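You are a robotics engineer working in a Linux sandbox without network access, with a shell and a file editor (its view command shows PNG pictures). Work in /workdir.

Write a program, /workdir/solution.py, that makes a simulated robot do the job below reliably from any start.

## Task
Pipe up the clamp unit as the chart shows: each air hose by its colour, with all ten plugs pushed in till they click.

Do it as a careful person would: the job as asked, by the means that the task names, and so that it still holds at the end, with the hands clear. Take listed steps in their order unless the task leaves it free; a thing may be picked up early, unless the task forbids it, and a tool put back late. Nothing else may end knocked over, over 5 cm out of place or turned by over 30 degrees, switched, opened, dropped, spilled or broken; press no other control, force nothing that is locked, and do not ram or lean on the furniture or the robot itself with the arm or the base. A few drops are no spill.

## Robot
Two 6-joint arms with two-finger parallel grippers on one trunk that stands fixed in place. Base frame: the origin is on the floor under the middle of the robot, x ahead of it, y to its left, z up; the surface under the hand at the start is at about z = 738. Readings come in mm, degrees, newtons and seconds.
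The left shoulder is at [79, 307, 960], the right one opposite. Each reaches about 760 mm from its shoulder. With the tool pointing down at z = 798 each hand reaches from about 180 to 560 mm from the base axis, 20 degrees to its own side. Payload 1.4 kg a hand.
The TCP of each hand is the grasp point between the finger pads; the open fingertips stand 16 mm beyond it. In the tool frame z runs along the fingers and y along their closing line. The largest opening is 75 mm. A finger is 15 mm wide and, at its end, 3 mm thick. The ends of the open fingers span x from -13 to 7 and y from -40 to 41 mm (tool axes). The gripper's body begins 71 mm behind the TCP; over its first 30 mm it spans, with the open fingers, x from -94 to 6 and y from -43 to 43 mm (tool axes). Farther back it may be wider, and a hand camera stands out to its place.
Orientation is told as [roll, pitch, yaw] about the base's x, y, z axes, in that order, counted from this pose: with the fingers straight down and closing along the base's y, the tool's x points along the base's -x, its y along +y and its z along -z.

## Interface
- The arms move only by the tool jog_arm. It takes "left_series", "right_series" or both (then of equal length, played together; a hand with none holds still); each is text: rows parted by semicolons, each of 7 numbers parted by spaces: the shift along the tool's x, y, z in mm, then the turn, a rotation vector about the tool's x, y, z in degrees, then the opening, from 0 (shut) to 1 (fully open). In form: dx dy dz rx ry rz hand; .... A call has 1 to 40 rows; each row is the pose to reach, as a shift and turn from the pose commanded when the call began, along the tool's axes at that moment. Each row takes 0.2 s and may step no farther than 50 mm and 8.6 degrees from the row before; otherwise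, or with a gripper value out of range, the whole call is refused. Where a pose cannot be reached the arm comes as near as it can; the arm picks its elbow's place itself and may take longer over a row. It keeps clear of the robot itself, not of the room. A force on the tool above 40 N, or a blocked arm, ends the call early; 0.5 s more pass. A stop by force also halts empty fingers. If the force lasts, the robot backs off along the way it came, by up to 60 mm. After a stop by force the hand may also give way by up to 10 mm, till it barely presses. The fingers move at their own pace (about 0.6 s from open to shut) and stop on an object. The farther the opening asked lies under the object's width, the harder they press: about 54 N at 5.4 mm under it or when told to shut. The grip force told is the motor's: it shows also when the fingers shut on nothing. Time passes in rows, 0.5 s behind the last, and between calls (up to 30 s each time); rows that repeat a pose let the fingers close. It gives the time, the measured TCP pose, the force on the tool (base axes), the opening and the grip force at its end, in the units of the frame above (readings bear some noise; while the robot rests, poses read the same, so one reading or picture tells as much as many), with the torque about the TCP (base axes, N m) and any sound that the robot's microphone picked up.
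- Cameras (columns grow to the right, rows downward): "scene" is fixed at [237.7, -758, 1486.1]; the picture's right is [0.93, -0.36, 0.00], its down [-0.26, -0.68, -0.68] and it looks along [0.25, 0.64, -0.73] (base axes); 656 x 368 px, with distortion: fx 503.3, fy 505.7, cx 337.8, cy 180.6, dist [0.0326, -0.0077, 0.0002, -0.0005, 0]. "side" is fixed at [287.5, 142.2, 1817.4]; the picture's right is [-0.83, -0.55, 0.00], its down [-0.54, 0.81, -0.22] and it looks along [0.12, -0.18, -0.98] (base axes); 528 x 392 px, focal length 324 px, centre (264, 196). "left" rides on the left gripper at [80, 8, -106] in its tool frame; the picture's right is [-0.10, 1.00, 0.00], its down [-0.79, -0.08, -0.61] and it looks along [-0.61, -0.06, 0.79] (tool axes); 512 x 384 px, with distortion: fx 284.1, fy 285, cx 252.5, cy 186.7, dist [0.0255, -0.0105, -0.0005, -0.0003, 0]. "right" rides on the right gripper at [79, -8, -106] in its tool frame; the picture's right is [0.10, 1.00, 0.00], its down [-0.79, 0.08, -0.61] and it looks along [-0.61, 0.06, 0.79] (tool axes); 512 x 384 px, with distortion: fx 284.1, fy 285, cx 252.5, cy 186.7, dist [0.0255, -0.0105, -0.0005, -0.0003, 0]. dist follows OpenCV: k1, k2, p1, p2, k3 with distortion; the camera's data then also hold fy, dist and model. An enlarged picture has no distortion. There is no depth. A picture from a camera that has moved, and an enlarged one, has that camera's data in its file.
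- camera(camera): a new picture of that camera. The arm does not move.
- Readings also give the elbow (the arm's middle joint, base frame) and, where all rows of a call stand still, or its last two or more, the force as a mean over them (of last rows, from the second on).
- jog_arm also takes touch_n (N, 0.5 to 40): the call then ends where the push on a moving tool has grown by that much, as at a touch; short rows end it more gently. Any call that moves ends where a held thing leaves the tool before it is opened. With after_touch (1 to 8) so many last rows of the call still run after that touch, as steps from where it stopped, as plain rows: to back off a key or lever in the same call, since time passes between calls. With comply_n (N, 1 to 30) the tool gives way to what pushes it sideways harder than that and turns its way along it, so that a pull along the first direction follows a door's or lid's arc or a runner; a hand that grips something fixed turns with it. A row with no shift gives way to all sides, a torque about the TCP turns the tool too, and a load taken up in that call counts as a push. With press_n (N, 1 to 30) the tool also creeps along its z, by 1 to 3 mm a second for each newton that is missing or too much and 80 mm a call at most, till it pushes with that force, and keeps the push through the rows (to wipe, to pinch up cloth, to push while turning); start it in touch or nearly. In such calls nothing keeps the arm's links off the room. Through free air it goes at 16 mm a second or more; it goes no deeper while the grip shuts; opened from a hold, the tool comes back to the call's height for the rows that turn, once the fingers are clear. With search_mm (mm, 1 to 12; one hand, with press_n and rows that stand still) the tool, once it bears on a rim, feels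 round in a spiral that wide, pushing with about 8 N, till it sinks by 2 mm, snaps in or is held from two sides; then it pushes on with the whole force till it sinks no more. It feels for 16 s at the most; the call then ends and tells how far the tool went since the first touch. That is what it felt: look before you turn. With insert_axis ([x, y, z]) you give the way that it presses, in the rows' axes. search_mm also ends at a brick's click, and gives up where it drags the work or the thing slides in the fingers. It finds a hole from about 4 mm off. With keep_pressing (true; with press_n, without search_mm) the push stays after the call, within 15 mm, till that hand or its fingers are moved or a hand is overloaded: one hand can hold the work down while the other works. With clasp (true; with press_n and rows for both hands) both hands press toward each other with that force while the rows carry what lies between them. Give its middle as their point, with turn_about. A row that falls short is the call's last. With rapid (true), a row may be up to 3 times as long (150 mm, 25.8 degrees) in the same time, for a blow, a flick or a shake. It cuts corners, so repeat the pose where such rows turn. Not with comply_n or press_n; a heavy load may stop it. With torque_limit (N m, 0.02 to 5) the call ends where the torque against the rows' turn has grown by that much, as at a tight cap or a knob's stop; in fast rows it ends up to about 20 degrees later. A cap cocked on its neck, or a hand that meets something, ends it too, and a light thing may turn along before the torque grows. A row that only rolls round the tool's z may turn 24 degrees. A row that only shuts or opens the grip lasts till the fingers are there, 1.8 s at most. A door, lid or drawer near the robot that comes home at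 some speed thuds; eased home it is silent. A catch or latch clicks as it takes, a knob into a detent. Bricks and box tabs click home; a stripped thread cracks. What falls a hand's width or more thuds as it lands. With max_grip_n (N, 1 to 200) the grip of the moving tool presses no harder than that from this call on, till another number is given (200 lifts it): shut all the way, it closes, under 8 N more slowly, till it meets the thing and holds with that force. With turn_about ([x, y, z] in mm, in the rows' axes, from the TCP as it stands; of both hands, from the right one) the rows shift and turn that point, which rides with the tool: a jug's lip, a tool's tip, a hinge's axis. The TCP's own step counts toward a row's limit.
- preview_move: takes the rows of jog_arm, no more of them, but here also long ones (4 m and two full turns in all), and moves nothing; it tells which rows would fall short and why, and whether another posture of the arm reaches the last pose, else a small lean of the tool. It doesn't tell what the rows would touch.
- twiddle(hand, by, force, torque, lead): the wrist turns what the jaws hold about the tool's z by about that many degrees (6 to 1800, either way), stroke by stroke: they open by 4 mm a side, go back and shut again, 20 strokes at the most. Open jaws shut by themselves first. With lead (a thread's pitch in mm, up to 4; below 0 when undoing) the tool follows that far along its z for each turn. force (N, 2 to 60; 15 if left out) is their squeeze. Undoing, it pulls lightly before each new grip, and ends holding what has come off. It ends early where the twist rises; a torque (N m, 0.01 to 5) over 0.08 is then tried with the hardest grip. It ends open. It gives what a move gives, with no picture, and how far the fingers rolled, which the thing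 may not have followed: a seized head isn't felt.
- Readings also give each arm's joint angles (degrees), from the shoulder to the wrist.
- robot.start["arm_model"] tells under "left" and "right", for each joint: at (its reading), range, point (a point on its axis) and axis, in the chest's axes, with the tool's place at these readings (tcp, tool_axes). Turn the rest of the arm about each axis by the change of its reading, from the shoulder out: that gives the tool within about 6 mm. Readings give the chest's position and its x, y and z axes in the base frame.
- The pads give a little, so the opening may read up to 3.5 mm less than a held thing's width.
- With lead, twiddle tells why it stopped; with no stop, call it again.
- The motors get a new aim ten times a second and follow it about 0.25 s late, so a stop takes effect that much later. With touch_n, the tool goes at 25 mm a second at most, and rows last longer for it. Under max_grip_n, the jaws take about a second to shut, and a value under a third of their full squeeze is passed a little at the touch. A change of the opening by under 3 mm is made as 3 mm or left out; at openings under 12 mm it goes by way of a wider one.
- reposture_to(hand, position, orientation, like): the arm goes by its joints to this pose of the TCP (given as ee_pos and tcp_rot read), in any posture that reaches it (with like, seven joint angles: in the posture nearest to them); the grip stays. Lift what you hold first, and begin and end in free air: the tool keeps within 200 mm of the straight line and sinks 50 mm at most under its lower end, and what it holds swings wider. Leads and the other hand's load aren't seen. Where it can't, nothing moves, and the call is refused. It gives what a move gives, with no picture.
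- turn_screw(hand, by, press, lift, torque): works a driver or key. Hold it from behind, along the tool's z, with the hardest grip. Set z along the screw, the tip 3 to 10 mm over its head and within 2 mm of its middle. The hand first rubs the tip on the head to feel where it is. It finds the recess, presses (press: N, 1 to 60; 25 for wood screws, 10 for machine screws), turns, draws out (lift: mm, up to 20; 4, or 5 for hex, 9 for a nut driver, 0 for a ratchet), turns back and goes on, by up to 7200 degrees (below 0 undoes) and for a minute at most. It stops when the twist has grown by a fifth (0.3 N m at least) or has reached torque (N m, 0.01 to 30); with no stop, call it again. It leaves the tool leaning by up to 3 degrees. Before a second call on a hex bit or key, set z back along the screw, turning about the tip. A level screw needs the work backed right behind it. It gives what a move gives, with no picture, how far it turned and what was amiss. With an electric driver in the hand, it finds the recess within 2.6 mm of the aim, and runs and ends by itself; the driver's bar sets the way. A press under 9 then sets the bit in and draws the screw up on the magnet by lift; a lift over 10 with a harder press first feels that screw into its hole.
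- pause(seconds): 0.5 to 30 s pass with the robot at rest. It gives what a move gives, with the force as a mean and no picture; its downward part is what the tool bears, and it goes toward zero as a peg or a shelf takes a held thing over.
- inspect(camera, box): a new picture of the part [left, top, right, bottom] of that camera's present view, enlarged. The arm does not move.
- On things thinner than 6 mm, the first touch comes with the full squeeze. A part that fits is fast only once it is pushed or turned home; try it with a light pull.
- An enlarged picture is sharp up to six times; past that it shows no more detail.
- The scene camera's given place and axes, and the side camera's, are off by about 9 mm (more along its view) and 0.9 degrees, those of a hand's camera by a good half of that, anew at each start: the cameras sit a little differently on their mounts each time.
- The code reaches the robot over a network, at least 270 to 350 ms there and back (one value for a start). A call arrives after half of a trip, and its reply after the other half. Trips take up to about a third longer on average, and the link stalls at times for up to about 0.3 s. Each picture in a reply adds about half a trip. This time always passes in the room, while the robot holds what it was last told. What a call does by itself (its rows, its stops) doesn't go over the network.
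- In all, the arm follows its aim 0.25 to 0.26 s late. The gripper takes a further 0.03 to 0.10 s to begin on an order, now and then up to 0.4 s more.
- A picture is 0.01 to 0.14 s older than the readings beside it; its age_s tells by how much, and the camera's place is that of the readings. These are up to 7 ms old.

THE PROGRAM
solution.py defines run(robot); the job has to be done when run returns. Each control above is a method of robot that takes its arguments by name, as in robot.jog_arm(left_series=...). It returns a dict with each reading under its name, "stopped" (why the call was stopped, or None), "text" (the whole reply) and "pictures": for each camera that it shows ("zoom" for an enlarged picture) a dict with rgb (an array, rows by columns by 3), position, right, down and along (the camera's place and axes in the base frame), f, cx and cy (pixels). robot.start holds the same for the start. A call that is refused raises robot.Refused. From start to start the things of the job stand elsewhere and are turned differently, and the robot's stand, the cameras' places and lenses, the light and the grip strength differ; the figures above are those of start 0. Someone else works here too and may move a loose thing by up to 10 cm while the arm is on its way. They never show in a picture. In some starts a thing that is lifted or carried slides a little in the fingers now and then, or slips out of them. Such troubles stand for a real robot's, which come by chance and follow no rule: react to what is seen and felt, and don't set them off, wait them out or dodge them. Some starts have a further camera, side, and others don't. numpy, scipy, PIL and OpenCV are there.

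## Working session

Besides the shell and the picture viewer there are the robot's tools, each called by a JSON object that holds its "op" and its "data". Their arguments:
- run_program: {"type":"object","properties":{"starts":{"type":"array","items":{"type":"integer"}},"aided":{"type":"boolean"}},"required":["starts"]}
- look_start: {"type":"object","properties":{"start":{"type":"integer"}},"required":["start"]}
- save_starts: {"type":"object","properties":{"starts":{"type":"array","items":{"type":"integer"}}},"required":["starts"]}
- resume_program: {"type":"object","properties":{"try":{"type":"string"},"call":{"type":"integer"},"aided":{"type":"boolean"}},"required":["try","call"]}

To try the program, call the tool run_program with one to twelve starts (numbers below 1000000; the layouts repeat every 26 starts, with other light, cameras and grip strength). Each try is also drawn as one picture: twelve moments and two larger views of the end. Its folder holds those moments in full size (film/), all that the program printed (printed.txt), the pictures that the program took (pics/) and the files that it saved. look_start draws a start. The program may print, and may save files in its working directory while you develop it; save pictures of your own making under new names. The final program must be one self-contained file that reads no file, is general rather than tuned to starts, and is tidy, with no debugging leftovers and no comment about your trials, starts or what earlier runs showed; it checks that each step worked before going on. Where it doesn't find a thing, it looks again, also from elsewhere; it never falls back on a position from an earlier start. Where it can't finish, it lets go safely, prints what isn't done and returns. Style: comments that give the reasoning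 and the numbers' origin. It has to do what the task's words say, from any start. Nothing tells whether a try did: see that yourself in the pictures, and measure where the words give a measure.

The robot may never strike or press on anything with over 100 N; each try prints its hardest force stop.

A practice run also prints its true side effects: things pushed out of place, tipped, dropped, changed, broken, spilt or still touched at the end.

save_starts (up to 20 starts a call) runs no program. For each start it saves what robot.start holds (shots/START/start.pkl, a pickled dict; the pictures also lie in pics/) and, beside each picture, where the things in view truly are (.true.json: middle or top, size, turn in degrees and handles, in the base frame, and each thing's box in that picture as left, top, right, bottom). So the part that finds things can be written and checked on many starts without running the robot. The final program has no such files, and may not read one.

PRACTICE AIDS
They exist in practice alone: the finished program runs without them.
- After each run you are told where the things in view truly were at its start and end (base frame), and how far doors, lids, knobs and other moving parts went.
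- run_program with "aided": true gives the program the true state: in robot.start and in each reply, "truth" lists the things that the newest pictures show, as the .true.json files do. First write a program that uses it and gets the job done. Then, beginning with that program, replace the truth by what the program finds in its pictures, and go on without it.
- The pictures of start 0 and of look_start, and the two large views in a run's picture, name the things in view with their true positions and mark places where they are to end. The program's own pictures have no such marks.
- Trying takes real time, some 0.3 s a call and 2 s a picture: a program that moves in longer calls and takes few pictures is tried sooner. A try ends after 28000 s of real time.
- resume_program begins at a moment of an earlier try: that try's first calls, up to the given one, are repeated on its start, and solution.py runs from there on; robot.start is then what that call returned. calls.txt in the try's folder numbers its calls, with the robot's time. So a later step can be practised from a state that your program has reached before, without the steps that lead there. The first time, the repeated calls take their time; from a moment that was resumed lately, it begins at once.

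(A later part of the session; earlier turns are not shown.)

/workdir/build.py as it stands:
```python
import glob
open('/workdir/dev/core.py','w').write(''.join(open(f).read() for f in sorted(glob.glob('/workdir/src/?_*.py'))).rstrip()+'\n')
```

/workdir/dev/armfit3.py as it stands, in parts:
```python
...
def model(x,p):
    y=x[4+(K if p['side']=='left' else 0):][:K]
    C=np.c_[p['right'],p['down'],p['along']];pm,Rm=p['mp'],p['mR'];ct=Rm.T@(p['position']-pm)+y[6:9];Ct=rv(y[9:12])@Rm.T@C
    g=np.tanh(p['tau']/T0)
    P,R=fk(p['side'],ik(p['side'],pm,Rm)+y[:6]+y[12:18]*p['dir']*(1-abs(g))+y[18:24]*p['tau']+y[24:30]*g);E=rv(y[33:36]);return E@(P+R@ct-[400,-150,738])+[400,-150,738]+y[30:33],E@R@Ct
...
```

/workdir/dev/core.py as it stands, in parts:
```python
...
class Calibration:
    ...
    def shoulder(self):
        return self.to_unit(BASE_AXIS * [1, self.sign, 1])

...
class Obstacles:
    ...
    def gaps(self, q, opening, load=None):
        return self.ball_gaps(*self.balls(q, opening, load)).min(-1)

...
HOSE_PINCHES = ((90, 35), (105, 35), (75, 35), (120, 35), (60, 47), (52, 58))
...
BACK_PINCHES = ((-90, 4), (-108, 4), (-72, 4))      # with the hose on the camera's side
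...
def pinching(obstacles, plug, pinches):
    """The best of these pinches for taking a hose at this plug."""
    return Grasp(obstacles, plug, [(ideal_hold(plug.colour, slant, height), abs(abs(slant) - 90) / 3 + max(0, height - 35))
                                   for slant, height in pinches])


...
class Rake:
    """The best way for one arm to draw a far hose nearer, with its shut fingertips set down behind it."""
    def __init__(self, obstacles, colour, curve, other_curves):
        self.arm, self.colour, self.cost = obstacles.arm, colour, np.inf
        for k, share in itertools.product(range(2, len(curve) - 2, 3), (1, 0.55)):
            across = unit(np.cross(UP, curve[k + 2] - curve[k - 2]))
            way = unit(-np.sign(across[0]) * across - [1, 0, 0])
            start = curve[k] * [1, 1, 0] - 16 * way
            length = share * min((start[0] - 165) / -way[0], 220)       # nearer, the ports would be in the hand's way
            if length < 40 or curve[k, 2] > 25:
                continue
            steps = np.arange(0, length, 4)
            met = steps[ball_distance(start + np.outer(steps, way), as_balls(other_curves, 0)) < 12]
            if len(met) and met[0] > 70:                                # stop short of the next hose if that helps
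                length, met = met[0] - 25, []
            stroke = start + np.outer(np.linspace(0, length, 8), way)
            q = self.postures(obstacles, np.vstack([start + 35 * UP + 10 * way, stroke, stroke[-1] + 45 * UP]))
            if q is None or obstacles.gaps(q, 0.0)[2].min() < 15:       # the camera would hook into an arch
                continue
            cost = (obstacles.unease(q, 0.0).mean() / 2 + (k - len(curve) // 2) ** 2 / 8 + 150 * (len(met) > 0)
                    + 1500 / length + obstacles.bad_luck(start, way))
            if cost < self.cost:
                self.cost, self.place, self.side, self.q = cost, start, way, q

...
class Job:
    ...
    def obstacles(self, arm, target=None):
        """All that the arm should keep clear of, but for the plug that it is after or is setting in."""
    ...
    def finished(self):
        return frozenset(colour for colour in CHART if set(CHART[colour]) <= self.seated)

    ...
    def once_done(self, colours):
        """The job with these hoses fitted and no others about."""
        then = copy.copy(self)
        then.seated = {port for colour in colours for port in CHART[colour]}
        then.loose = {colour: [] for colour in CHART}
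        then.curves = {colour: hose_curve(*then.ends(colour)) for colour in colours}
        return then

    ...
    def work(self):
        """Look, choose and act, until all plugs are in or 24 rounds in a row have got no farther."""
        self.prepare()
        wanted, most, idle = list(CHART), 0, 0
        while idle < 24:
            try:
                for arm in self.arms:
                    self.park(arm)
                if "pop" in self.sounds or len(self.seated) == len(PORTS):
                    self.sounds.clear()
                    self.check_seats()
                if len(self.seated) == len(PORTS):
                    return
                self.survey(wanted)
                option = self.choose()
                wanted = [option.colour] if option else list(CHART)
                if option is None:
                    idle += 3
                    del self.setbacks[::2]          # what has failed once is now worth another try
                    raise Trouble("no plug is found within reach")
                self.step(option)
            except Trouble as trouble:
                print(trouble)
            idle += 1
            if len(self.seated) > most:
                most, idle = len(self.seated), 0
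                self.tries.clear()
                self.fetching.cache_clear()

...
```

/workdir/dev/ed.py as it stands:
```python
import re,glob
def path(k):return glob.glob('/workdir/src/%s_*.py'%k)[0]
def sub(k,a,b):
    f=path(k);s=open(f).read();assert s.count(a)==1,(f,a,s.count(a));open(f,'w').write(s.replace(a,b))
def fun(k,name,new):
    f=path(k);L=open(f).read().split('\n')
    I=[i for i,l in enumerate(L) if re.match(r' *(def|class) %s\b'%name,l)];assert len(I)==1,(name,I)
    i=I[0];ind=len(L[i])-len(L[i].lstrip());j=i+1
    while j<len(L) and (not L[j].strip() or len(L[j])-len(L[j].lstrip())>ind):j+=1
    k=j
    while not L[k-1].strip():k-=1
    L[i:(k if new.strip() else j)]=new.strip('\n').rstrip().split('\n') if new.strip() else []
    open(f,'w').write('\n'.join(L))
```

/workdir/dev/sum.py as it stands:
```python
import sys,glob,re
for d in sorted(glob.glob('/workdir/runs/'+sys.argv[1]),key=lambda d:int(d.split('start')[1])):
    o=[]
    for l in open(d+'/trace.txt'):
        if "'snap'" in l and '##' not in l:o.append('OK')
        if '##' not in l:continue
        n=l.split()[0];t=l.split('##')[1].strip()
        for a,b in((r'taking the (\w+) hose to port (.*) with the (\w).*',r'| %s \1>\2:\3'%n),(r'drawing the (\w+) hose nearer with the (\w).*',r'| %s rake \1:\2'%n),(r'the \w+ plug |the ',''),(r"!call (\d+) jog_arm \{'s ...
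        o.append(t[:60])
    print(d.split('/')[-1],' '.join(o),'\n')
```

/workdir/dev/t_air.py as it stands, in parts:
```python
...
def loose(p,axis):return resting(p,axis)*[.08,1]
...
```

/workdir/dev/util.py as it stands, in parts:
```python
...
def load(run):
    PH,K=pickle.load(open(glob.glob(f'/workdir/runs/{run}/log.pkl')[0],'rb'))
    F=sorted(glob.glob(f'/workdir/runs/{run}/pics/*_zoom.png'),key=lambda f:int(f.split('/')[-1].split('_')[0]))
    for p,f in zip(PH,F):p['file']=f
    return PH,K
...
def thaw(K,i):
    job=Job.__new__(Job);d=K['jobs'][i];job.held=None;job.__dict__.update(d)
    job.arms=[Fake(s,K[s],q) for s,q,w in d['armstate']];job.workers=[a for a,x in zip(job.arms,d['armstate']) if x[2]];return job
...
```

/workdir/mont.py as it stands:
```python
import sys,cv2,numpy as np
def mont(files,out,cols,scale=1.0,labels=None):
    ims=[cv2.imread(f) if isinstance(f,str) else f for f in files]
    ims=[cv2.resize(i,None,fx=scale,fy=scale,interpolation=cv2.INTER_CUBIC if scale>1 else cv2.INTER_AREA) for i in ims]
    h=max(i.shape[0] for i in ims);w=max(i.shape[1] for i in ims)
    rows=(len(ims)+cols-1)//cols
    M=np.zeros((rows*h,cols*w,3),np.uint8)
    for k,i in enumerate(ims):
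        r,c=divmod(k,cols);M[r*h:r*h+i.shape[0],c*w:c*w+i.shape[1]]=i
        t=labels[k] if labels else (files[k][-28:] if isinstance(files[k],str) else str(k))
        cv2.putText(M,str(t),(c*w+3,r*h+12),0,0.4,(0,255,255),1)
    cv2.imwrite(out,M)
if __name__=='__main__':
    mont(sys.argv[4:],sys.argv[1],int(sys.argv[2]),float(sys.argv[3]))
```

```bash
cd /workdir/dev; cat > t_r.py <<'E'
from util import *
K=load('044_start502')[1]
for i in(0,6,8,-1):
  j=thaw(K,i);c='yellow';print(i,j.finished(),[p.p for p in j.loose[c]],[a.model.shoulder().round() for a in j.arms])
  for done in([],['black','red'],['black','red','blue'],['black','red','green'],['black','red','green','blue']):
    t=j.once_done(done);print('  ',done,[(lambda r:'%.0f'%r.cost+(' %s gap %.0f'%(r.place[:2].round(),t.obstacles(a).gaps(r.q,0.)[2].min()) if r.cost<1e9 else ''))(Rake(t.obstacles(a),c,j.curves[c],[])) for a in j.workers],['%.0f'%min(pinching(t.obstacles(a),p,HOSE_PINCHES+BACK_PINCHES).cost for p in j.loose[c]) for a in j.workers])
E
python3 t_r.py
```

```text
0 frozenset() [array([258.8, 254.5,   9.2]), array([262. , -62.2,  10.5])] [array([-435.,  240.,  213.]), array([-323., -346.,  211.])]
   [] ['13 [281.  98.] gap 945', '22 [261.  98.] gap 945'] ['inf', 'inf']
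   ['black', 'red'] ['44 [269. 149.] gap 19', '49 [259.  73.] gap 21'] ['inf', 'inf']
   ['black', 'red', 'blue'] ['inf', '49 [259.  73.] gap 21'] ['inf', 'inf']
   ['black', 'red', 'green'] ['44 [269. 149.] gap 19', 'inf'] ['inf', 'inf']
   ['black', 'red', 'green', 'blue'] ['inf', 'inf'] ['inf', 'inf']
6 frozenset({'red', 'black'}) [array([289.9, 252.6,   8.8]), array([263.8, -63.9,   9.8])] [array([-435.,  240.,  213.]), array([-323., -346.,  211.])]
   [] ['13 [274. 110.] gap 945', '16 [270.  90.] gap 945'] ['inf', 'inf']
   ['black', 'red'] ['42 [291. 148.] gap 29', '40 [264.  83.] gap 16'] ['inf', 'inf']
   ['black', 'red', 'blue'] ['inf', '40 [264.  83.] gap 16'] ['inf', 'inf']
   ['black', 'red', 'green'] ['42 [291. 148.] gap 29', 'inf'] ['inf', 'inf']
   ['black', 'red', 'green', 'blue'] ['inf', 'inf'] ['inf', 'inf']
8 frozenset({'blue', 'red', 'black'}) [array([290.3, 252.4,   8.8]), array([267.6, -65.7,   9.2])] [array([-435.,  240.,  213.]), array([-323., -346.,  211.])]
   [] ['13 [279.  94.] gap 945', '16 [268.  93.] gap 945'] ['inf', 'inf']
   ['black', 'red'] ['43 [285. 150.] gap 27', '35 [260.  93.] gap 18'] ['inf', 'inf']
   ['black', 'red', 'blue'] ['inf', '35 [260.  93.] gap 18'] ['inf', 'inf']
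   ['black', 'red', 'green'] ['43 [285. 150.] gap 27', 'inf'] ['inf', 'inf']
   ['black', 'red', 'green', 'blue'] ['inf', 'inf'] ['inf', 'inf']
-1 frozenset({'blue', 'red', 'black', 'green'}) [array([290.5, 252.3,   8.7]), array([266.7, -64.8,   9.5])] [array([-435.,  240.,  213.]), array([-323., -346.,  211.])]
   [] ['13 [271.  87.] gap 945', '17 [261.  86.] gap 945'] ['inf', 'inf']
   ['black', 'red'] ['42 [287. 150.] gap 26', '34 [261.  95.] gap 20'] ['inf', 'inf']
   ['black', 'red', 'blue'] ['inf', '34 [261.  95.] gap 20'] ['inf', 'inf']
   ['black', 'red', 'green'] ['42 [287. 150.] gap 26', 'inf'] ['inf', 'inf']
   ['black', 'red', 'green', 'blue'] ['inf', 'inf'] ['inf', 'inf']
```

```bash
cd /workdir/dev; cat > e.py <<'E'
from ed import *
sub('g','''            if q is None or obstacles.gaps(q, 0.0)[2].min() < 15:       # the camera would hook into an arch
                continue
''','''            room = 0 if q is None else obstacles.gaps(q, 0.0)[2].min()
            if room < 15:                                               # the camera would hook into an arch
                continue
''')
sub('g','+ 1500 / length + obstacles','+ 1500 / length + max(0, 40 - room) ** 2 / 5 + obstacles')
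E
python3 e.py; cd ..; python3 build.py; cd dev; python3 t_r.py | head -6
```

```text
0 frozenset() [array([258.8, 254.5,   9.2]), array([262. , -62.2,  10.5])] [array([-435.,  240.,  213.]), array([-323., -346.,  211.])]
   [] ['13 [281.  98.] gap 945', '22 [261.  98.] gap 945'] ['inf', 'inf']
   ['black', 'red'] ['66 [269. 149.] gap 33', '119 [259.  73.] gap 21'] ['inf', 'inf']
   ['black', 'red', 'blue'] ['inf', '119 [259.  73.] gap 21'] ['inf', 'inf']
   ['black', 'red', 'green'] ['66 [269. 149.] gap 33', 'inf'] ['inf', 'inf']
   ['black', 'red', 'green', 'blue'] ['inf', 'inf'] ['inf', 'inf']
```

{"op": "run_program", "data": {"starts": [574,502,600,601,602,603,604,605,607,608,609,610]}}

```text
start 574: the program ran to its end; ended at 2217 s after 1117 calls; force stops 0; side effects: ah green hose a is still touched; ah green hose is still touched; picture: runs/045_start574/film.png
truly, at the start (base frame, mm): black air hose middle [647.0, 60.0, 749.0]; black hose plug middle [538.0, 186.0, 752.0], turned 31.0 degrees; black hose plug middle [755.0, -65.0, 752.0], turned 28.0 degrees; blue air hose middle [588.0, 235.0, 749.0]; blue hose plug middle [496.0, 373.0, 752.0], turned 32.0 degrees; blue hose plug middle [672.0, 92.0, 752.0], turned 29.0 degrees; red air hose middle [645.0, 156.0, 752.0]; red hose plug middle [507.0, 248.0, 752.0], turned -28.0 degrees; red hose plug middle [765.0, 42.0, 752.0], turned 37.0 degrees; yellow air hose middle [666.0, 205.0, 749.0]; yellow hose plug middle [553.0, 327.0, 752.0], turned 37.0 degrees; yellow hose plug middle [778.0, 83.0, 752.0], turned 34.0 degrees; green air hose middle [775.0, 164.0, 749.0]; green hose plug middle [650.0, 273.0, 752.0], turned 39.0 degrees; green hose plug middle [899.0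, 54.0, 752.0], turned 35.0 degrees; bronze element middle [218.0, 462.0, 765.0], turned -49.0 degrees
truly, at the end (base frame, mm): black air hose middle [648.0, 61.0, 749.0]; black hose plug middle [540.0, 188.0, 752.0], turned 41.0 degrees; black hose plug middle [755.0, -65.0, 752.0], turned 41.0 degrees; blue air hose middle [588.0, 235.0, 749.0]; blue hose plug middle [496.0, 373.0, 752.0], turned 37.0 degrees; blue hose plug middle [672.0, 92.0, 752.0], turned 29.0 degrees; red air hose middle [644.0, 156.0, 752.0]; red hose plug middle [508.0, 249.0, 752.0], turned -28.0 degrees; red hose plug middle [765.0, 42.0, 752.0], turned 43.0 degrees; yellow air hose middle [666.0, 205.0, 749.0]; yellow hose plug middle [553.0, 327.0, 752.0], turned 43.0 degrees; yellow hose plug middle [778.0, 83.0, 752.0], turned 43.0 degrees; green air hose middle [594.0, -178.0, 789.0]; green hose plug middle [576.0, -86.0, 838.0], turned -110.0 degrees; green hose plug middle [689.0, -259.0, 752.0], turned -108.0 degrees; bronze element middle [218.0, 462.0, 765.0], turned -49.0 degrees
^^^^^^^^^^^^^^^^^^^^^^^^^^^^^^^^^^^^^
KeyboardInterrupt: time is up
seated 0 sim 2216 cpu 350 real 3613 pics 632

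start 502: the program ran to its end; ended at 1831 s after 917 calls; force stops 0; side effects: none; picture: runs/045_start502/film.png
truly, at the start (base frame, mm): black air hose middle [593.0, -152.0, 749.0]; black hose plug middle [627.0, 11.0, 752.0], turned -21.0 degrees; black hose plug middle [560.0, -315.0, 752.0], turned -25.0 degrees; blue air hose middle [667.0, 75.0, 749.0]; blue hose plug middle [688.0, 240.0, 752.0], turned -16.0 degrees; blue hose plug middle [646.0, -89.0, 752.0], turned -17.0 degrees; red air hose middle [664.0, -122.0, 749.0]; red hose plug middle [687.0, 43.0, 752.0], turned -18.0 degrees; red hose plug middle [640.0, -286.0, 752.0], turned -19.0 degrees; yellow air hose middle [735.0, 18.0, 749.0]; yellow hose plug middle [763.0, 182.0, 752.0], turned -16.0 degrees; yellow hose plug middle [706.0, -145.0, 752.0], turned -19.0 degrees; green air hose middle [701.0, -52.0, 749.0]; green hose plug middle [726.0, 113.0, 752.0], turned -18.0 degrees; green hose plug middle [676.0, -216.0, 752.0], turned -22.0 degrees; bronze element middle [643.0, 468.0, 766.0], turned -101.0 degrees
truly, at the end (base frame, mm): black air hose middle [505.0, -15.0, 880.0]; black hose plug middle [548.0, -2.0, 790.0], turned -130.0 degrees; black hose plug middle [455.0, -20.0, 790.0], turned 134.0 degrees; blue air hose middle [530.0, 130.0, 873.0]; blue hose plug middle [474.0, 71.0, 790.0], turned -3.0 degrees; blue hose plug middle [575.0, 196.0, 790.0], turned 44.0 degrees; red air hose middle [515.0, 56.0, 879.0]; red hose plug middle [556.0, 98.0, 790.0], turned -166.0 degrees; red hose plug middle [464.0, 25.0, 790.0], turned 174.0 degrees; yellow air hose middle [479.0, -109.0, 879.0]; yellow hose plug middle [503.0, -167.0,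 790.0], turned 41.0 degrees; yellow hose plug middle [447.0, -65.0, 790.0], turned -77.0 degrees; green air hose middle [465.0, -187.0, 874.0]; green hose plug middle [484.0, -265.0, 790.0], turned 106.0 degrees; green hose plug middle [438.0, -110.0, 790.0], turned 137.0 degrees
seated 10 sim 1818 cpu 472 real 3128 pics 523

start 600: the program ran to its end; ended at 1444 s after 690 calls; force stops 0; side effects: none; picture: runs/045_start600/film.png
truly, at the start (base frame, mm): black air hose middle [535.0, 84.0, 751.0]; black hose plug middle [547.0, 250.0, 754.0], turned -14.0 degrees; black hose plug middle [523.0, -81.0, 754.0], turned -17.0 degrees; blue air hose middle [617.0, 249.0, 751.0]; blue hose plug middle [649.0, 412.0, 754.0], turned -13.0 degrees; blue hose plug middle [574.0, 89.0, 754.0], turned -16.0 degrees; red air hose middle [601.0, 153.0, 754.0]; red hose plug middle [569.0, 315.0, 754.0], turned -73.0 degrees; red hose plug middle [605.0, -12.0, 754.0], turned -8.0 degrees; yellow air hose middle [651.0, 173.0, 751.0]; yellow hose plug middle [657.0, 339.0, 754.0], turned -8.0 degrees; yellow hose plug middle [644.0, 7.0, 754.0], turned -11.0 degrees; green air hose middle [698.0, 67.0, 751.0]; green hose plug middle [688.0, 233.0, 754.0], turned -6.0 degrees; green hose plug middle [709.0, -99.0, 754.0], turned -10.0 degrees; bronze element middle [515.0, 671.0, 767.0], turned -94.0 degrees
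truly, at the end (base frame, mm): black air hose middle [448.0, 184.0, 880.0]; black hose plug middle [391.0, 163.0, 792.0], turned 43.0 degrees; black hose plug middle [480.0, 192.0, 791.0], turned 7.0 degrees; blue air hose middle [442.0, 321.0, 875.0]; blue hose plug middle [397.0, 255.0, 791.0], turned 9.0 degrees; blue hose plug middle [482.0, 392.0, 791.0], turned 121.0 degrees; red air hose middle [441.0, 262.0, 878.0]; red hose plug middle [394.0, 209.0, 791.0], turned 75.0 degrees; red hose plug middle [475.0, 293.0, 791.0], turned -19.0 degrees; yellow air hose middle [425.0, 73.0, 881.0]; yellow hose plug middle [387.0, 118.0, 791.0], turned 4.0 degrees; yellow hose plug middle [456.0, 24.0, 791.0], turned -1.0 degrees; green air hose middle [423.0, -1.0, 875.0]; green hose plug middle [384.0, 72.0, 791.0], turned 26.0 degrees; green hose plug middle [449.0, -76.0, 791.0], turned -83.0 degrees
seated 10 sim 1429 cpu 325 real 2621 pics 351

start 601: the program ran to its end; ended at 1725 s after 901 calls; force stops 0; side effects: none; picture: runs/045_start601/film.png
truly, at the start (base frame, mm): black air hose middle [470.0, -170.0, 742.0]; black hose plug middle [492.0, -6.0, 745.0], turned -17.0 degrees; black hose plug middle [446.0, -335.0, 745.0], turned -21.0 degrees; blue air hose middle [537.0, -33.0, 742.0]; blue hose plug middle [573.0, 129.0, 745.0], turned -21.0 degrees; blue hose plug middle [500.0, -195.0, 745.0], turned -23.0 degrees; red air hose middle [551.0, -201.0, 742.0]; red hose plug middle [580.0, -38.0, 745.0], turned -20.0 degrees; red hose plug middle [522.0, -365.0, 745.0], turned -21.0 degrees; yellow air hose middle [611.0, -17.0, 742.0]; yellow hose plug middle [634.0, 148.0, 745.0], turned -14.0 degrees;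 yellow hose plug middle [588.0, -181.0, 745.0], turned -17.0 degrees; green air hose middle [611.0, -201.0, 742.0]; green hose plug middle [636.0, -37.0, 745.0], turned -18.0 degrees; green hose plug middle [587.0, -365.0, 745.0], turned -22.0 degrees; bronze element middle [486.0, 407.0, 758.0], turned -98.0 degrees
truly, at the end (base frame, mm): black air hose middle [375.0, -85.0, 873.0]; black hose plug middle [419.0, -68.0, 782.0], turned -154.0 degrees; black hose plug middle [328.0, -91.0, 782.0], turned 140.0 degrees; blue air hose middle [395.0, 59.0, 864.0]; blue hose plug middle [340.0, 0.0, 782.0], turned -107.0 degrees; blue hose plug middle [434.0, 132.0, 782.0], turned 102.0 degrees; red air hose middle [380.0, -12.0, 871.0]; red hose plug middle [421.0, 32.0, 782.0], turned -150.0 degrees; red hose plug middle [334.0, -46.0, 782.0], turned 147.0 degrees; yellow air hose middle [357.0, -189.0, 871.0]; yellow hose plug middle [384.0, -234.0, 782.0], turned -134.0 degrees; yellow hose plug middle [321.0, -137.0, 782.0], turned 135.0 degrees; green air hose middle [345.0, -258.0, 867.0]; green hose plug middle [371.0, -334.0, 782.0], turned 139.0 degrees; green hose plug middle [315.0, -182.0, 782.0], turned 132.0 degrees
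seated 10 sim 1710 cpu 450 real 2919 pics 556

start 602: the program ran to its end; ended at 2126 s after 1035 calls; force stops 0; side effects: none; picture: runs/045_start602/film.png
truly, at the start (base frame, mm): black air hose middle [618.0, -62.0, 748.0]; black hose plug middle [633.0, 103.0, 752.0], turned -15.0 degrees; black hose plug middle [602.0, -227.0, 752.0], turned -18.0 degrees; blue air hose middle [655.0, 45.0, 748.0]; blue hose plug middle [660.0, 211.0, 752.0], turned -10.0 degrees; blue hose plug middle [650.0, -121.0, 752.0], turned -12.0 degrees; red air hose middle [673.0, -39.0, 748.0]; red hose plug middle [679.0, 127.0, 752.0], turned -12.0 degrees; red hose plug middle [667.0, -205.0, 752.0], turned -13.0 degrees; yellow air hose middle [725.0, 21.0, 748.0]; yellow hose plug middle [751.0, 185.0, 752.0], turned -15.0 degrees; yellow hose plug middle [698.0, -143.0, 752.0], turned -18.0 degrees; green air hose middle [760.0, -50.0, 748.0]; green hose plug middle [765.0, 116.0, 752.0], turned -11.0 degrees; green hose plug middle [755.0, -216.0, 752.0], turned -15.0 degrees; bronze element middle [566.0, 486.0, 765.0], turned -92.0 degrees
truly, at the end (base frame, mm): black air hose middle [603.0, 211.0, 751.0]; black hose plug middle [632.0, 374.0, 752.0], turned 172.0 degrees; black hose plug middle [571.0, 48.0, 756.0], turned -12.0 degrees; blue air hose middle [555.0, 111.0, 841.0]; blue hose plug middle [460.0, 67.0, 789.0], turned -30.0 degrees; blue hose plug middle [674.0, 160.0, 760.0], turned 81.0 degrees; red air hose middle [504.0, 60.0, 877.0]; red hose plug middle [458.0, 21.0, 789.0], turned 167.0 degrees; red hose plug middle [537.0, 106.0, 789.0], turned -163.0 degrees; yellow air hose middle [497.0, -109.0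, 877.0]; yellow hose plug middle [454.0, -71.0, 789.0], turned 17.0 degrees; yellow hose plug middle [526.0, -163.0, 789.0], turned -86.0 degrees; green air hose middle [782.0, -52.0, 748.0]; green hose plug middle [797.0, 113.0, 752.0], turned -1.0 degrees; green hose plug middle [754.0, -215.0, 752.0], turned -11.0 degrees; hose chart middle [895.0, -3.0, 877.0], turned -94.0 degrees
^^^^^^^^^^^^^^^^^^^^^^^^^^^^^^^^^^^^^
KeyboardInterrupt: time is up
seated 5 sim 2125 cpu 804 real 3602 pics 675

start 603: the program ran to its end; ended at 1388 s after 746 calls; force stops 0; side effects: none; picture: runs/045_start603/film.png
truly, at the start (base frame, mm): black air hose middle [519.0, -220.0, 741.0]; black hose plug middle [492.0, -57.0, 748.0], turned 174.0 degrees; black hose plug middle [527.0, -385.0, 744.0], turned -5.0 degrees; blue air hose middle [539.0, 32.0, 741.0]; blue hose plug middle [530.0, 198.0, 744.0], turned 8.0 degrees; blue hose plug middle [552.0, -133.0, 744.0], turned 13.0 degrees; red air hose middle [597.0, -196.0, 741.0]; red hose plug middle [597.0, -30.0, 744.0], turned -10.0 degrees; red hose plug middle [596.0, -362.0, 744.0], turned -11.0 degrees; yellow air hose middle [624.0, -93.0, 741.0]; yellow hose plug middle [631.0, 73.0, 744.0], turned -9.0 degrees; yellow hose plug middle [616.0, -259.0, 744.0], turned -11.0 degrees; green air hose middle [655.0, -158.0, 741.0]; green hose plug middle [662.0, 8.0, 744.0], turned 7.0 degrees; green hose plug middle [649.0, -324.0, 744.0], turned 11.0 degrees; bronze element middle [481.0, 402.0, 757.0], turned -93.0 degrees
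truly, at the end (base frame, mm): black air hose middle [408.0, -96.0, 873.0]; black hose plug middle [452.0, -77.0, 782.0], turned -128.0 degrees; black hose plug middle [363.0, -108.0, 782.0], turned 150.0 degrees; blue air hose middle [420.0, 47.0, 864.0]; blue hose plug middle [369.0, -16.0, 782.0], turned -73.0 degrees; blue hose plug middle [452.0, 123.0, 782.0], turned 100.0 degrees; red air hose middle [410.0, -26.0, 871.0]; red hose plug middle [446.0, 23.0, 782.0], turned -121.0 degrees; red hose plug middle [366.0, -62.0, 782.0], turned 144.0 degrees; yellow air hose middle [403.0, -209.0, 869.0]; yellow hose plug middle [431.0, -246.0, 782.0], turned -177.0 degrees; yellow hose plug middle [361.0, -153.0, 782.0], turned 140.0 degrees; green air hose middle [390.0, -267.0, 863.0]; green hose plug middle [425.0, -347.0, 782.0], turned 110.0 degrees; green hose plug middle [358.0, -199.0, 782.0], turned 155.0 degrees; bronze element middle [481.0, 402.0, 757.0], turned -93.0 degrees
seated 10 sim 1375 cpu 321 real 2577 pics 433

start 604: the program ran to its end; ended at 1531 s after 816 calls; force stops 0; side effects: none; picture: runs/045_start604/film.png
truly, at the start (base frame, mm): black air hose middle [497.0, -90.0, 739.0]; black hose plug middle [514.0, 75.0, 742.0], turned -15.0 degrees; black hose plug middle [480.0, -255.0, 742.0], turned -19.0 degrees; blue air hose middle [553.0, 16.0, 739.0]; blue hose plug middle [580.0, 180.0, 742.0], turned -18.0 degrees; blue hose plug middle [525.0, -148.0, 742.0], turned -20.0 degrees; red air hose middle [581.0, -165.0, 739.0]; red hose plug middle [584.0, 1.0, 742.0], turned -1.0 degrees; red hose plug middle [579.0, -331.0, 742.0], turned -2.0 degrees; yellow air hose middle [650.0, 27.0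, 739.0]; yellow hose plug middle [674.0, 191.0, 742.0], turned -9.0 degrees; yellow hose plug middle [647.0, -138.0, 742.0], turned 10.0 degrees; green air hose middle [633.0, -58.0, 739.0]; green hose plug middle [649.0, 106.0, 742.0], turned -5.0 degrees; green hose plug middle [643.0, -224.0, 742.0], turned 24.0 degrees; bronze element middle [502.0, 460.0, 755.0], turned -97.0 degrees
truly, at the end (base frame, mm): black air hose middle [402.0, -33.0, 870.0]; black hose plug middle [444.0, -17.0, 779.0], turned -154.0 degrees; black hose plug middle [354.0, -42.0, 779.0], turned 155.0 degrees; blue air hose middle [411.0, 117.0, 864.0]; blue hose plug middle [365.0, 50.0, 779.0], turned 29.0 degrees; blue hose plug middle [456.0, 183.0, 779.0], turned 9.0 degrees; red air hose middle [405.0, 41.0, 868.0]; red hose plug middle [444.0, 84.0, 779.0], turned -180.0 degrees; red hose plug middle [359.0, 4.0, 779.0], turned 166.0 degrees; yellow air hose middle [383.0, -140.0, 869.0]; yellow hose plug middle [413.0, -184.0, 779.0], turned -151.0 degrees; yellow hose plug middle [348.0, -87.0, 779.0], turned 148.0 degrees; green air hose middle [376.0, -208.0, 864.0]; green hose plug middle [401.0, -283.0, 779.0], turned 100.0 degrees; green hose plug middle [343.0, -133.0, 779.0], turned 167.0 degrees
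seated 10 sim 1518 cpu 371 real 2683 pics 485

start 605: the program ran to its end; ended at 1310 s after 661 calls; force stops 0; side effects: none; picture: runs/045_start605/film.png
truly, at the start (base frame, mm): black air hose middle [408.0, -159.0, 761.0]; black hose plug middle [309.0, -28.0, 764.0], turned -20.0 degrees; black hose plug middle [482.0, -306.0, 748.0], turned -69.0 degrees; blue air hose middle [445.0, -14.0, 746.0]; blue hose plug middle [420.0, 150.0, 748.0], turned 13.0 degrees; blue hose plug middle [508.0, -163.0, 754.0], turned 108.0 degrees; red air hose middle [439.0, -105.0, 757.0]; red hose plug middle [294.0, -60.0, 774.0], turned 85.0 degrees; red hose plug middle [518.0, -232.0, 749.0], turned -167.0 degrees; yellow air hose middle [523.0, -88.0, 744.0]; yellow hose plug middle [502.0, 77.0, 748.0], turned 15.0 degrees; yellow hose plug middle [537.0, -253.0, 748.0], turned 10.0 degrees; green air hose middle [558.0, -152.0, 744.0]; green hose plug middle [556.0, 14.0, 748.0], turned 1.0 degrees; green hose plug middle [560.0, -318.0, 748.0], turned 10.0 degrees; bronze element middle [327.0, 428.0, 761.0], turned -86.0 degrees
truly, at the end (base frame, mm): black air hose middle [318.0, -65.0, 876.0]; black hose plug middle [362.0, -50.0, 785.0], turned -125.0 degrees; black hose plug middle [277.0, -92.0, 785.0], turned -90.0 degrees; blue air hose middle [310.0, 67.0, 868.0]; blue hose plug middle [270.0, 0.0, 785.0], turned -87.0 degrees; blue hose plug middle [334.0, 148.0, 785.0], turned 21.0 degrees; red air hose middle [306.0, 5.0, 874.0]; red hose plug middle [274.0, -46.0, 785.0], turned -162.0 degrees; red hose plug middle [342.0, 48.0, 785.0], turned -91.0 degrees; yellow air hose middle [329.0, -177.0, 873.0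]; yellow hose plug middle [281.0, -138.0, 785.0], turned 83.0 degrees; yellow hose plug middle [363.0, -221.0, 785.0], turned -87.0 degrees; green air hose middle [336.0, -248.0, 868.0]; green hose plug middle [370.0, -321.0, 785.0], turned 31.0 degrees; green hose plug middle [285.0, -184.0, 785.0], turned -99.0 degrees; bronze element middle [327.0, 428.0, 761.0], turned -86.0 degrees
seated 10 sim 1294 cpu 234 real 2284 pics 338

start 607: the program ran to its end; ended at 1849 s after 965 calls; force stops 0; side effects: none; picture: runs/045_start607/film.png
truly, at the start (base frame, mm): black air hose middle [516.0, -123.0, 746.0]; black hose plug middle [549.0, 40.0, 749.0], turned -21.0 degrees; black hose plug middle [483.0, -285.0, 749.0], turned -25.0 degrees; blue air hose middle [574.0, -22.0, 746.0]; blue hose plug middle [607.0, 141.0, 749.0], turned -20.0 degrees; blue hose plug middle [541.0, -185.0, 749.0], turned -21.0 degrees; red air hose middle [575.0, -143.0, 746.0]; red hose plug middle [609.0, 20.0, 749.0], turned -22.0 degrees; red hose plug middle [541.0, -305.0, 749.0], turned -23.0 degrees; yellow air hose middle [639.0, -23.0, 746.0]; yellow hose plug middle [674.0, 139.0, 749.0], turned -18.0 degrees; yellow hose plug middle [605.0, -185.0, 749.0], turned -21.0 degrees; green air hose middle [647.0, -86.0, 746.0]; green hose plug middle [686.0, 76.0, 749.0], turned -23.0 degrees; green hose plug middle [607.0, -247.0, 749.0], turned -27.0 degrees; bronze element middle [534.0, 426.0, 762.0], turned -100.0 degrees
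truly, at the end (base frame, mm): black air hose middle [403.0, -62.0, 877.0]; black hose plug middle [448.0, -46.0, 787.0], turned -152.0 degrees; black hose plug middle [355.0, -65.0, 787.0], turned 146.0 degrees; blue air hose middle [425.0, 88.0, 871.0]; blue hose plug middle [372.0, 26.0, 787.0], turned -1.0 degrees; blue hose plug middle [471.0, 153.0, 786.0], turned 22.0 degrees; red air hose middle [412.0, 14.0, 876.0]; red hose plug middle [454.0, 54.0, 787.0], turned -172.0 degrees; red hose plug middle [363.0, -20.0, 787.0], turned 160.0 degrees; yellow air hose middle [379.0, -163.0, 876.0]; yellow hose plug middle [406.0, -211.0, 787.0], turned -148.0 degrees; yellow hose plug middle [347.0, -110.0, 787.0], turned 135.0 degrees; green air hose middle [367.0, -233.0, 871.0]; green hose plug middle [388.0, -310.0, 787.0], turned 128.0 degrees; green hose plug middle [339.0, -156.0, 786.0], turned 135.0 degrees
seated 10 sim 1836 cpu 497 real 3242 pics 564

start 608: the program ran to its end; ended at 1765 s after 808 calls; force stops 0; side effects: none; picture: runs/045_start608/film.png
truly, at the start (base frame, mm): black air hose middle [617.0, -94.0, 754.0]; black hose plug middle [662.0, 66.0, 757.0], turned -23.0 degrees; black hose plug middle [572.0, -254.0, 757.0], turned 149.0 degrees; blue air hose middle [654.0, -167.0, 754.0]; blue hose plug middle [664.0, -1.0, 757.0], turned -5.0 degrees; blue hose plug middle [646.0, -333.0, 757.0], turned -3.0 degrees; red air hose middle [661.0, -92.0, 759.0]; red hose plug middle [718.0, 63.0, 757.0], turned -18.0 degrees; red hose plug middle [573.0, -229.0, 772.0], turned 95.0 degrees; yellow air hose middle [725.0, -50.0, 754.0]; yellow hose plug middle [756.0, 113.0, 757.0], turned -17.0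 degrees; yellow hose plug middle [694.0, -213.0, 757.0], turned -20.0 degrees; green air hose middle [730.0, -208.0, 754.0]; green hose plug middle [765.0, -46.0, 757.0], turned -22.0 degrees; green hose plug middle [695.0, -370.0, 757.0], turned -25.0 degrees
truly, at the end (base frame, mm): black air hose middle [520.0, -26.0, 886.0]; black hose plug middle [562.0, -19.0, 795.0], turned 157.0 degrees; black hose plug middle [468.0, -31.0, 795.0], turned 166.0 degrees; blue air hose middle [554.0, 114.0, 877.0]; blue hose plug middle [601.0, 178.0, 794.0], turned -113.0 degrees; blue hose plug middle [492.0, 58.0, 794.0], turned 153.0 degrees; red air hose middle [530.0, 45.0, 884.0]; red hose plug middle [575.0, 81.0, 795.0], turned 160.0 degrees; red hose plug middle [480.0, 14.0, 795.0], turned 158.0 degrees; yellow air hose middle [488.0, -136.0, 882.0]; yellow hose plug middle [507.0, -180.0, 794.0], turned 152.0 degrees; yellow hose plug middle [457.0, -75.0, 795.0], turned 154.0 degrees; green air hose middle [472.0, -199.0, 878.0]; green hose plug middle [482.0, -277.0, 795.0], turned 69.0 degrees; green hose plug middle [445.0, -120.0, 795.0], turned 164.0 degrees
seated 10 sim 1749 cpu 417 real 3024 pics 424

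start 609: the program ran to its end; ended at 1469 s after 760 calls; force stops 0; side effects: none; picture: runs/045_start609/film.png
truly, at the start (base frame, mm): black air hose middle [517.0, -222.0, 738.0]; black hose plug middle [529.0, -56.0, 742.0], turned -14.0 degrees; black hose plug middle [504.0, -387.0, 742.0], turned -18.0 degrees; blue air hose middle [564.0, -75.0, 738.0]; blue hose plug middle [593.0, 89.0, 742.0], turned 5.0 degrees; blue hose plug middle [536.0, -239.0, 742.0], turned 4.0 degrees; red air hose middle [563.0, -320.0, 738.0]; red hose plug middle [576.0, -154.0, 742.0], turned 0.0 degrees; red hose plug middle [549.0, -485.0, 742.0], turned -13.0 degrees; yellow air hose middle [613.0, -42.0, 746.0]; yellow hose plug middle [647.0, 119.0, 742.0], turned -113.0 degrees; yellow hose plug middle [555.0, -197.0, 747.0], turned -114.0 degrees; green air hose middle [621.0, -169.0, 738.0]; green hose plug middle [602.0, -4.0, 742.0], turned 30.0 degrees; green hose plug middle [638.0, -334.0, 742.0], turned 9.0 degrees; bronze element middle [508.0, 348.0, 755.0], turned -96.0 degrees
truly, at the end (base frame, mm): black air hose middle [410.0, -148.0, 870.0]; black hose plug middle [454.0, -128.0, 779.0], turned -91.0 degrees; black hose plug middle [363.0, -154.0, 779.0], turned 140.0 degrees; blue air hose middle [424.0, 1.0, 863.0]; blue hose plug middle [464.0, 71.0, 779.0], turned -110.0 degrees; blue hose plug middle [374.0, -63.0, 779.0], turned 161.0 degrees; red air hose middle [415.0, -73.0, 868.0]; red hose plug middle [453.0, -28.0, 779.0], turned -139.0 degrees; red hose plug middle [369.0, -108.0, 779.0], turned 143.0 degrees; yellow air hose middle [399.0, -259.0, 865.0]; yellow hose plug middle [424.0, -296.0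, 779.0], turned -175.0 degrees; yellow hose plug middle [359.0, -200.0, 779.0], turned 102.0 degrees; green air hose middle [390.0, -321.0, 863.0]; green hose plug middle [413.0, -396.0, 779.0], turned 77.0 degrees; green hose plug middle [354.0, -246.0, 779.0], turned 171.0 degrees
seated 10 sim 1455 cpu 332 real 2623 pics 440

start 610: the program ran to its end; ended at 1472 s after 717 calls; force stops 0; side effects: none; picture: runs/045_start610/film.png
truly, at the start (base frame, mm): black air hose middle [526.0, -26.0, 737.0]; black hose plug middle [521.0, 140.0, 740.0], turned -8.0 degrees; black hose plug middle [530.0, -192.0, 740.0], turned -12.0 degrees; blue air hose middle [566.0, 108.0, 737.0]; blue hose plug middle [576.0, 273.0, 740.0], turned -13.0 degrees; blue hose plug middle [555.0, -58.0, 740.0], turned -14.0 degrees; red air hose middle [595.0, -61.0, 737.0]; red hose plug middle [585.0, 104.0, 740.0], turned 2.0 degrees; red hose plug middle [615.0, -226.0, 740.0], turned 14.0 degrees; yellow air hose middle [619.0, 154.0, 737.0]; yellow hose plug middle [617.0, 320.0, 740.0], turned 0.0 degrees; yellow hose plug middle [623.0, -12.0, 740.0], turned 8.0 degrees; green air hose middle [632.0, 40.0, 737.0]; green hose plug middle [633.0, 206.0, 740.0], turned -2.0 degrees; green hose plug middle [648.0, -125.0, 740.0], turned 16.0 degrees
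truly, at the end (base frame, mm): black air hose middle [403.0, 57.0, 869.0]; black hose plug middle [444.0, 79.0, 778.0], turned -127.0 degrees; black hose plug middle [358.0, 42.0, 778.0], turned 154.0 degrees; blue air hose middle [395.0, 205.0, 862.0]; blue hose plug middle [356.0, 134.0, 778.0], turned 31.0 degrees; blue hose plug middle [429.0, 278.0, 778.0], turned 24.0 degrees; red air hose middle [395.0, 139.0, 866.0]; red hose plug middle [431.0, 178.0, 778.0], turned 147.0 degrees; red hose plug middle [357.0, 88.0, 778.0], turned -122.0 degrees; yellow air hose middle [400.0, -40.0, 866.0]; yellow hose plug middle [359.0, -4.0, 778.0], turned 13.0 degrees; yellow hose plug middle [435.0, -92.0, 778.0], turned -77.0 degrees; green air hose middle [406.0, -118.0, 861.0]; green hose plug middle [359.0, -50.0, 778.0], turned -8.0 degrees; green hose plug middle [437.0, -191.0, 778.0], turned -66.0 degrees
seated 10 sim 1458 cpu 345 real 2614 pics 407
```

```bash
cd /workdir; ls; ls dev; wc -l src/*; cd dev; python3 sum.py '045_*' | sed 's/shifting \([a-z]*\) hose with \(.\)[a-z]* arm/| shift \1:\2/g; s/no plug is found within reach/NOPLUG/g' | cut -c1-900
```

```text
build.py
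dev
mont.py
pics
runs
shots
solution.py
src
start0
v
V.pkl
__pycache__
armfit.py
armfit2.py
armfit3.py
ba0.py
ba1.pkl
ba1.py
ba2.pkl
ba2.py
boards.pkl
cal.pkl
cams.pkl
carve.npy
core.py
core_old.py
dog.py
e.py
ed.py
feas.pkl
film.py
films.py
fit2.log
fit2.pkl
grasps.py
harness.py
kin.py
land.npy
pl_far.pkl
pl_near.pkl
px.pkl
rig.py
s2.sh
seq.py
show.py
sim.py
sol_full.py
sum.py
t.py
t_323.py
t_407.py
t_8.py
t_air.py
t_b.py
t_balls.py
t_black.py
t_blue.py
t_board.py
t_boards.py
t_cal.py
t_cal2.py
t_cal3.py
t_carve.py
t_carve2.py
t_clip.py
t_corner.py
t_cross.py
t_depth.py
t_em.py
t_em2.py
t_en.py
t_end.py
t_end2.py
t_far.py
t_feas.py
t_fit2.py
t_fit3.py
t_g.py
t_graz.py
t_h.py
t_hang.py
t_hold.py
t_land.py
t_land2.py
t_land3.py
t_land4.py
t_lc.py
t_one.py
t_order.py
t_park.py
t_plan.py
t_plug.py
t_port.py
t_ports.py
t_push.py
t_px.py
t_r.py
t_room.py
t_round.py
t_rt.py
t_s.py
t_seat.py
t_self.py
t_self2.py
t_self3.py
t_shape.py
t_side.py
t_sl.py
t_top.py
t_touch.py
t_wind.py
tops.py
tr.sh
trace.txt
util.py
   102 src/a_head.py
    69 src/b_kin.py
   198 src/c_view.py
   321 src/d_plug.py
   225 src/e_arm.py
   319 src/f_world.py
   334 src/g_plan.py
   883 src/h_job.py
  2451 total
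045_start502 | 73 black>P:r OK | 139 black>OUT:l OK | 202 red>2:r OK | 288 red>CB:l OK | shift yellow:r cannot be taken as it lies | shift blue:l | 438 blue>1:l OK | 504 blue>CA:l OK | 555 rake yellow:r | shift green:r | 629 green>4:r OK | 684 green>FB:r OK | 728 rake yellow:r | 749 rake yellow:r | shift yellow:r | 804 yellow>3:r OK | 868 yellow>FA:r OK all ten plugs have clicked in 

045_start574 | shift green:l | 95 green>4:l OK beginning green hose afresh | 246 green>4:l pop@261 thud@281 OK beginning green hose afresh | 402 green>4:l is not seen where it was | 450 green>4:l is not seen where it was | 495 green>4:l sticks in its port | 561 green>4:l fingers do not hold green plug: they are 19.8 mm apart | 618 green>4:l pop@636 OK beginning green hose afresh | 736 green>4:r pop@749 OK | 810 green>FB:r STOP826(held thing left tool; ) fingers do not hold green plug: they are 0.0 mm apart beginning green hose afresh | 854 green>4:r pop@873 OK beginning green hose afresh | 1019 green>4:l fingers do not get round green plug | 1081 green>4:r STOP1109(arm was blocked; comma) TIME UP 

045_start600 | 61 red>2:l OK | 118 red>CB:l OK | 165 blue>CA:l OK | 228 blue>1:l OK | 283 black>P:l OK | 338 black>OUT:l cannot be set in as it is held | 361 black>OUT:l OK | shift yellow:l fingers do not get round yellow plug | shift yellow:l fingers do not get round yellow plug | shift green:l | 494 green>4:l OK | 548 green>FB:r OK | 589 yellow>3:l OK | 642 yellow>FA:r OK all ten plugs have clicked in 

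045_start601 | 110 green>4:r did not click in port 4 OK | 227 green>FB:r OK | 298 red>2:r OK | 375 red>CB:l OK | 441 blue>1:l OK | 513 blue>CA:l OK | 570 yellow>3:r cannot be taken as it lies | shift yellow:l | 635 yellow>3:r OK | shift yellow:r | 734 yellow>FA:l OK | 802 black>P:r OK | 850 black>OUT:l OK all ten plugs have clicked in 

045_start602 | shift black:l is not seen where it was | 82 rake yellow:l | shift black:r is not seen where it was | 120 rake yellow:l | 137 rake yellow:l | shift yellow:l is not seen where it was | shift yellow:l | 236 yellow>3:l OK | 290 yellow>FA:r is not seen where it was | 310 yellow>FA:r is not seen where it was | 330 yellow>FA:r is not seen where it was | 350 yellow>FA:r is not seen where it was | 370 yellow>FA:r OK | shift black:l is not seen where it was | shift black:l | 488 black>P:l cannot be taken as it lies | 505 black>P:l cannot be taken as it lies | 522 black>P:l cannot be taken as it lies | 539 black>P:l cannot be taken as it lies | 556 black>P:l cannot be taken as it lies | 573 black>P:l cannot be taken as it lies | 590 rake red:l | shift red:l | 640 red>2:l is not seen where it was | 659 red>2:l OK | 716 red>CB:l OK | shift black:l is not seen where it was | 784 blue>1:

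045_start603 | 89 red>2:r OK | 163 red>CB:l OK | 227 blue>1:l OK | 304 blue>CA:l OK | 371 green>4:r OK | 454 green>FB:r OK | 520 yellow>3:r OK | 581 yellow>FA:r OK | 652 black>P:r OK | 701 black>OUT:l OK all ten plugs have clicked in 

045_start604 | 87 blue>1:l OK | 162 blue>CA:l OK | 230 red>2:r OK | 301 red>CB:r OK | 368 green>4:r OK | 444 green>FB:r OK | 510 black>P:r OK | 578 black>OUT:l OK | shift yellow:r | 692 yellow>3:r OK | shift yellow:r | 765 yellow>FA:l OK all ten plugs have clicked in 

045_start605 | shift blue:l | 102 blue>1:l OK | 162 blue>CA:l OK | 215 red>2:r OK | 284 red>CB:r OK | 334 black>P:r OK | 389 black>OUT:l OK | shift green:r | 459 yellow>3:r OK | 516 yellow>FA:r OK | 559 green>4:r OK | 611 green>FB:r OK all ten plugs have clicked in 

045_start607 | 65 green>4:r fingers do not hold green plug: they are 0.0 mm apart | 100 blue>1:l OK | 183 blue>CA:l OK | 260 red>2:r OK | 347 red>CB:r OK | 430 green>4:r OK | 496 green>FB:r OK | shift yellow:r | 581 yellow>3:r OK | shift yellow:r | 721 yellow>FA:l did not click in port FA did not click in port FA OK | 855 black>P:r OK | 903 black>OUT:l OK all ten plugs have clicked in 

045_start608 | shift red:r | 110 blue>1:r OK | 181 blue>CA:l OK | 242 rake red:r | shift red:r | 289 red>2:r OK | 346 red>CB:r OK | shift black:r | 424 black>P:r OK | 477 black>OUT:r OK | 524 rake yellow:r | shift yellow:r | 563 yellow>3:r OK | 617 yellow>FA:r OK | 658 rake green:r | shift green:r | 699 green>4:r OK | 759 green>FB:r OK all ten plugs have clicked in 

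045_start609 | 75 yellow>3:r OK | 127 yellow>FA:r fingers do not get round yellow plug | 171 yellow>FA:r OK | 226 black>P:r OK | 302 black>OUT:r is not seen where it was | 337 black>OUT:l something keeps from port OUT OK | 414 red>2:r OK | 488 red>CB:l OK | 539 green>4:r OK | 604 green>FB:r OK | 660 blue>1:r OK | 715 blue>CA:l OK all ten plugs have clicked in 

045_start610 | 61 blue>1:l OK | 118 blue>CA:l OK | 167 yellow>3:l OK | 223 yellow>FA:r OK | 273 green>4:l OK | 352 green>FB:r OK | 418 red>2:r OK | shift red:l | 541 red>CB:r OK | 614 black>P:r OK | 666 black>OUT:l OK all ten plugs have clicked in 
```

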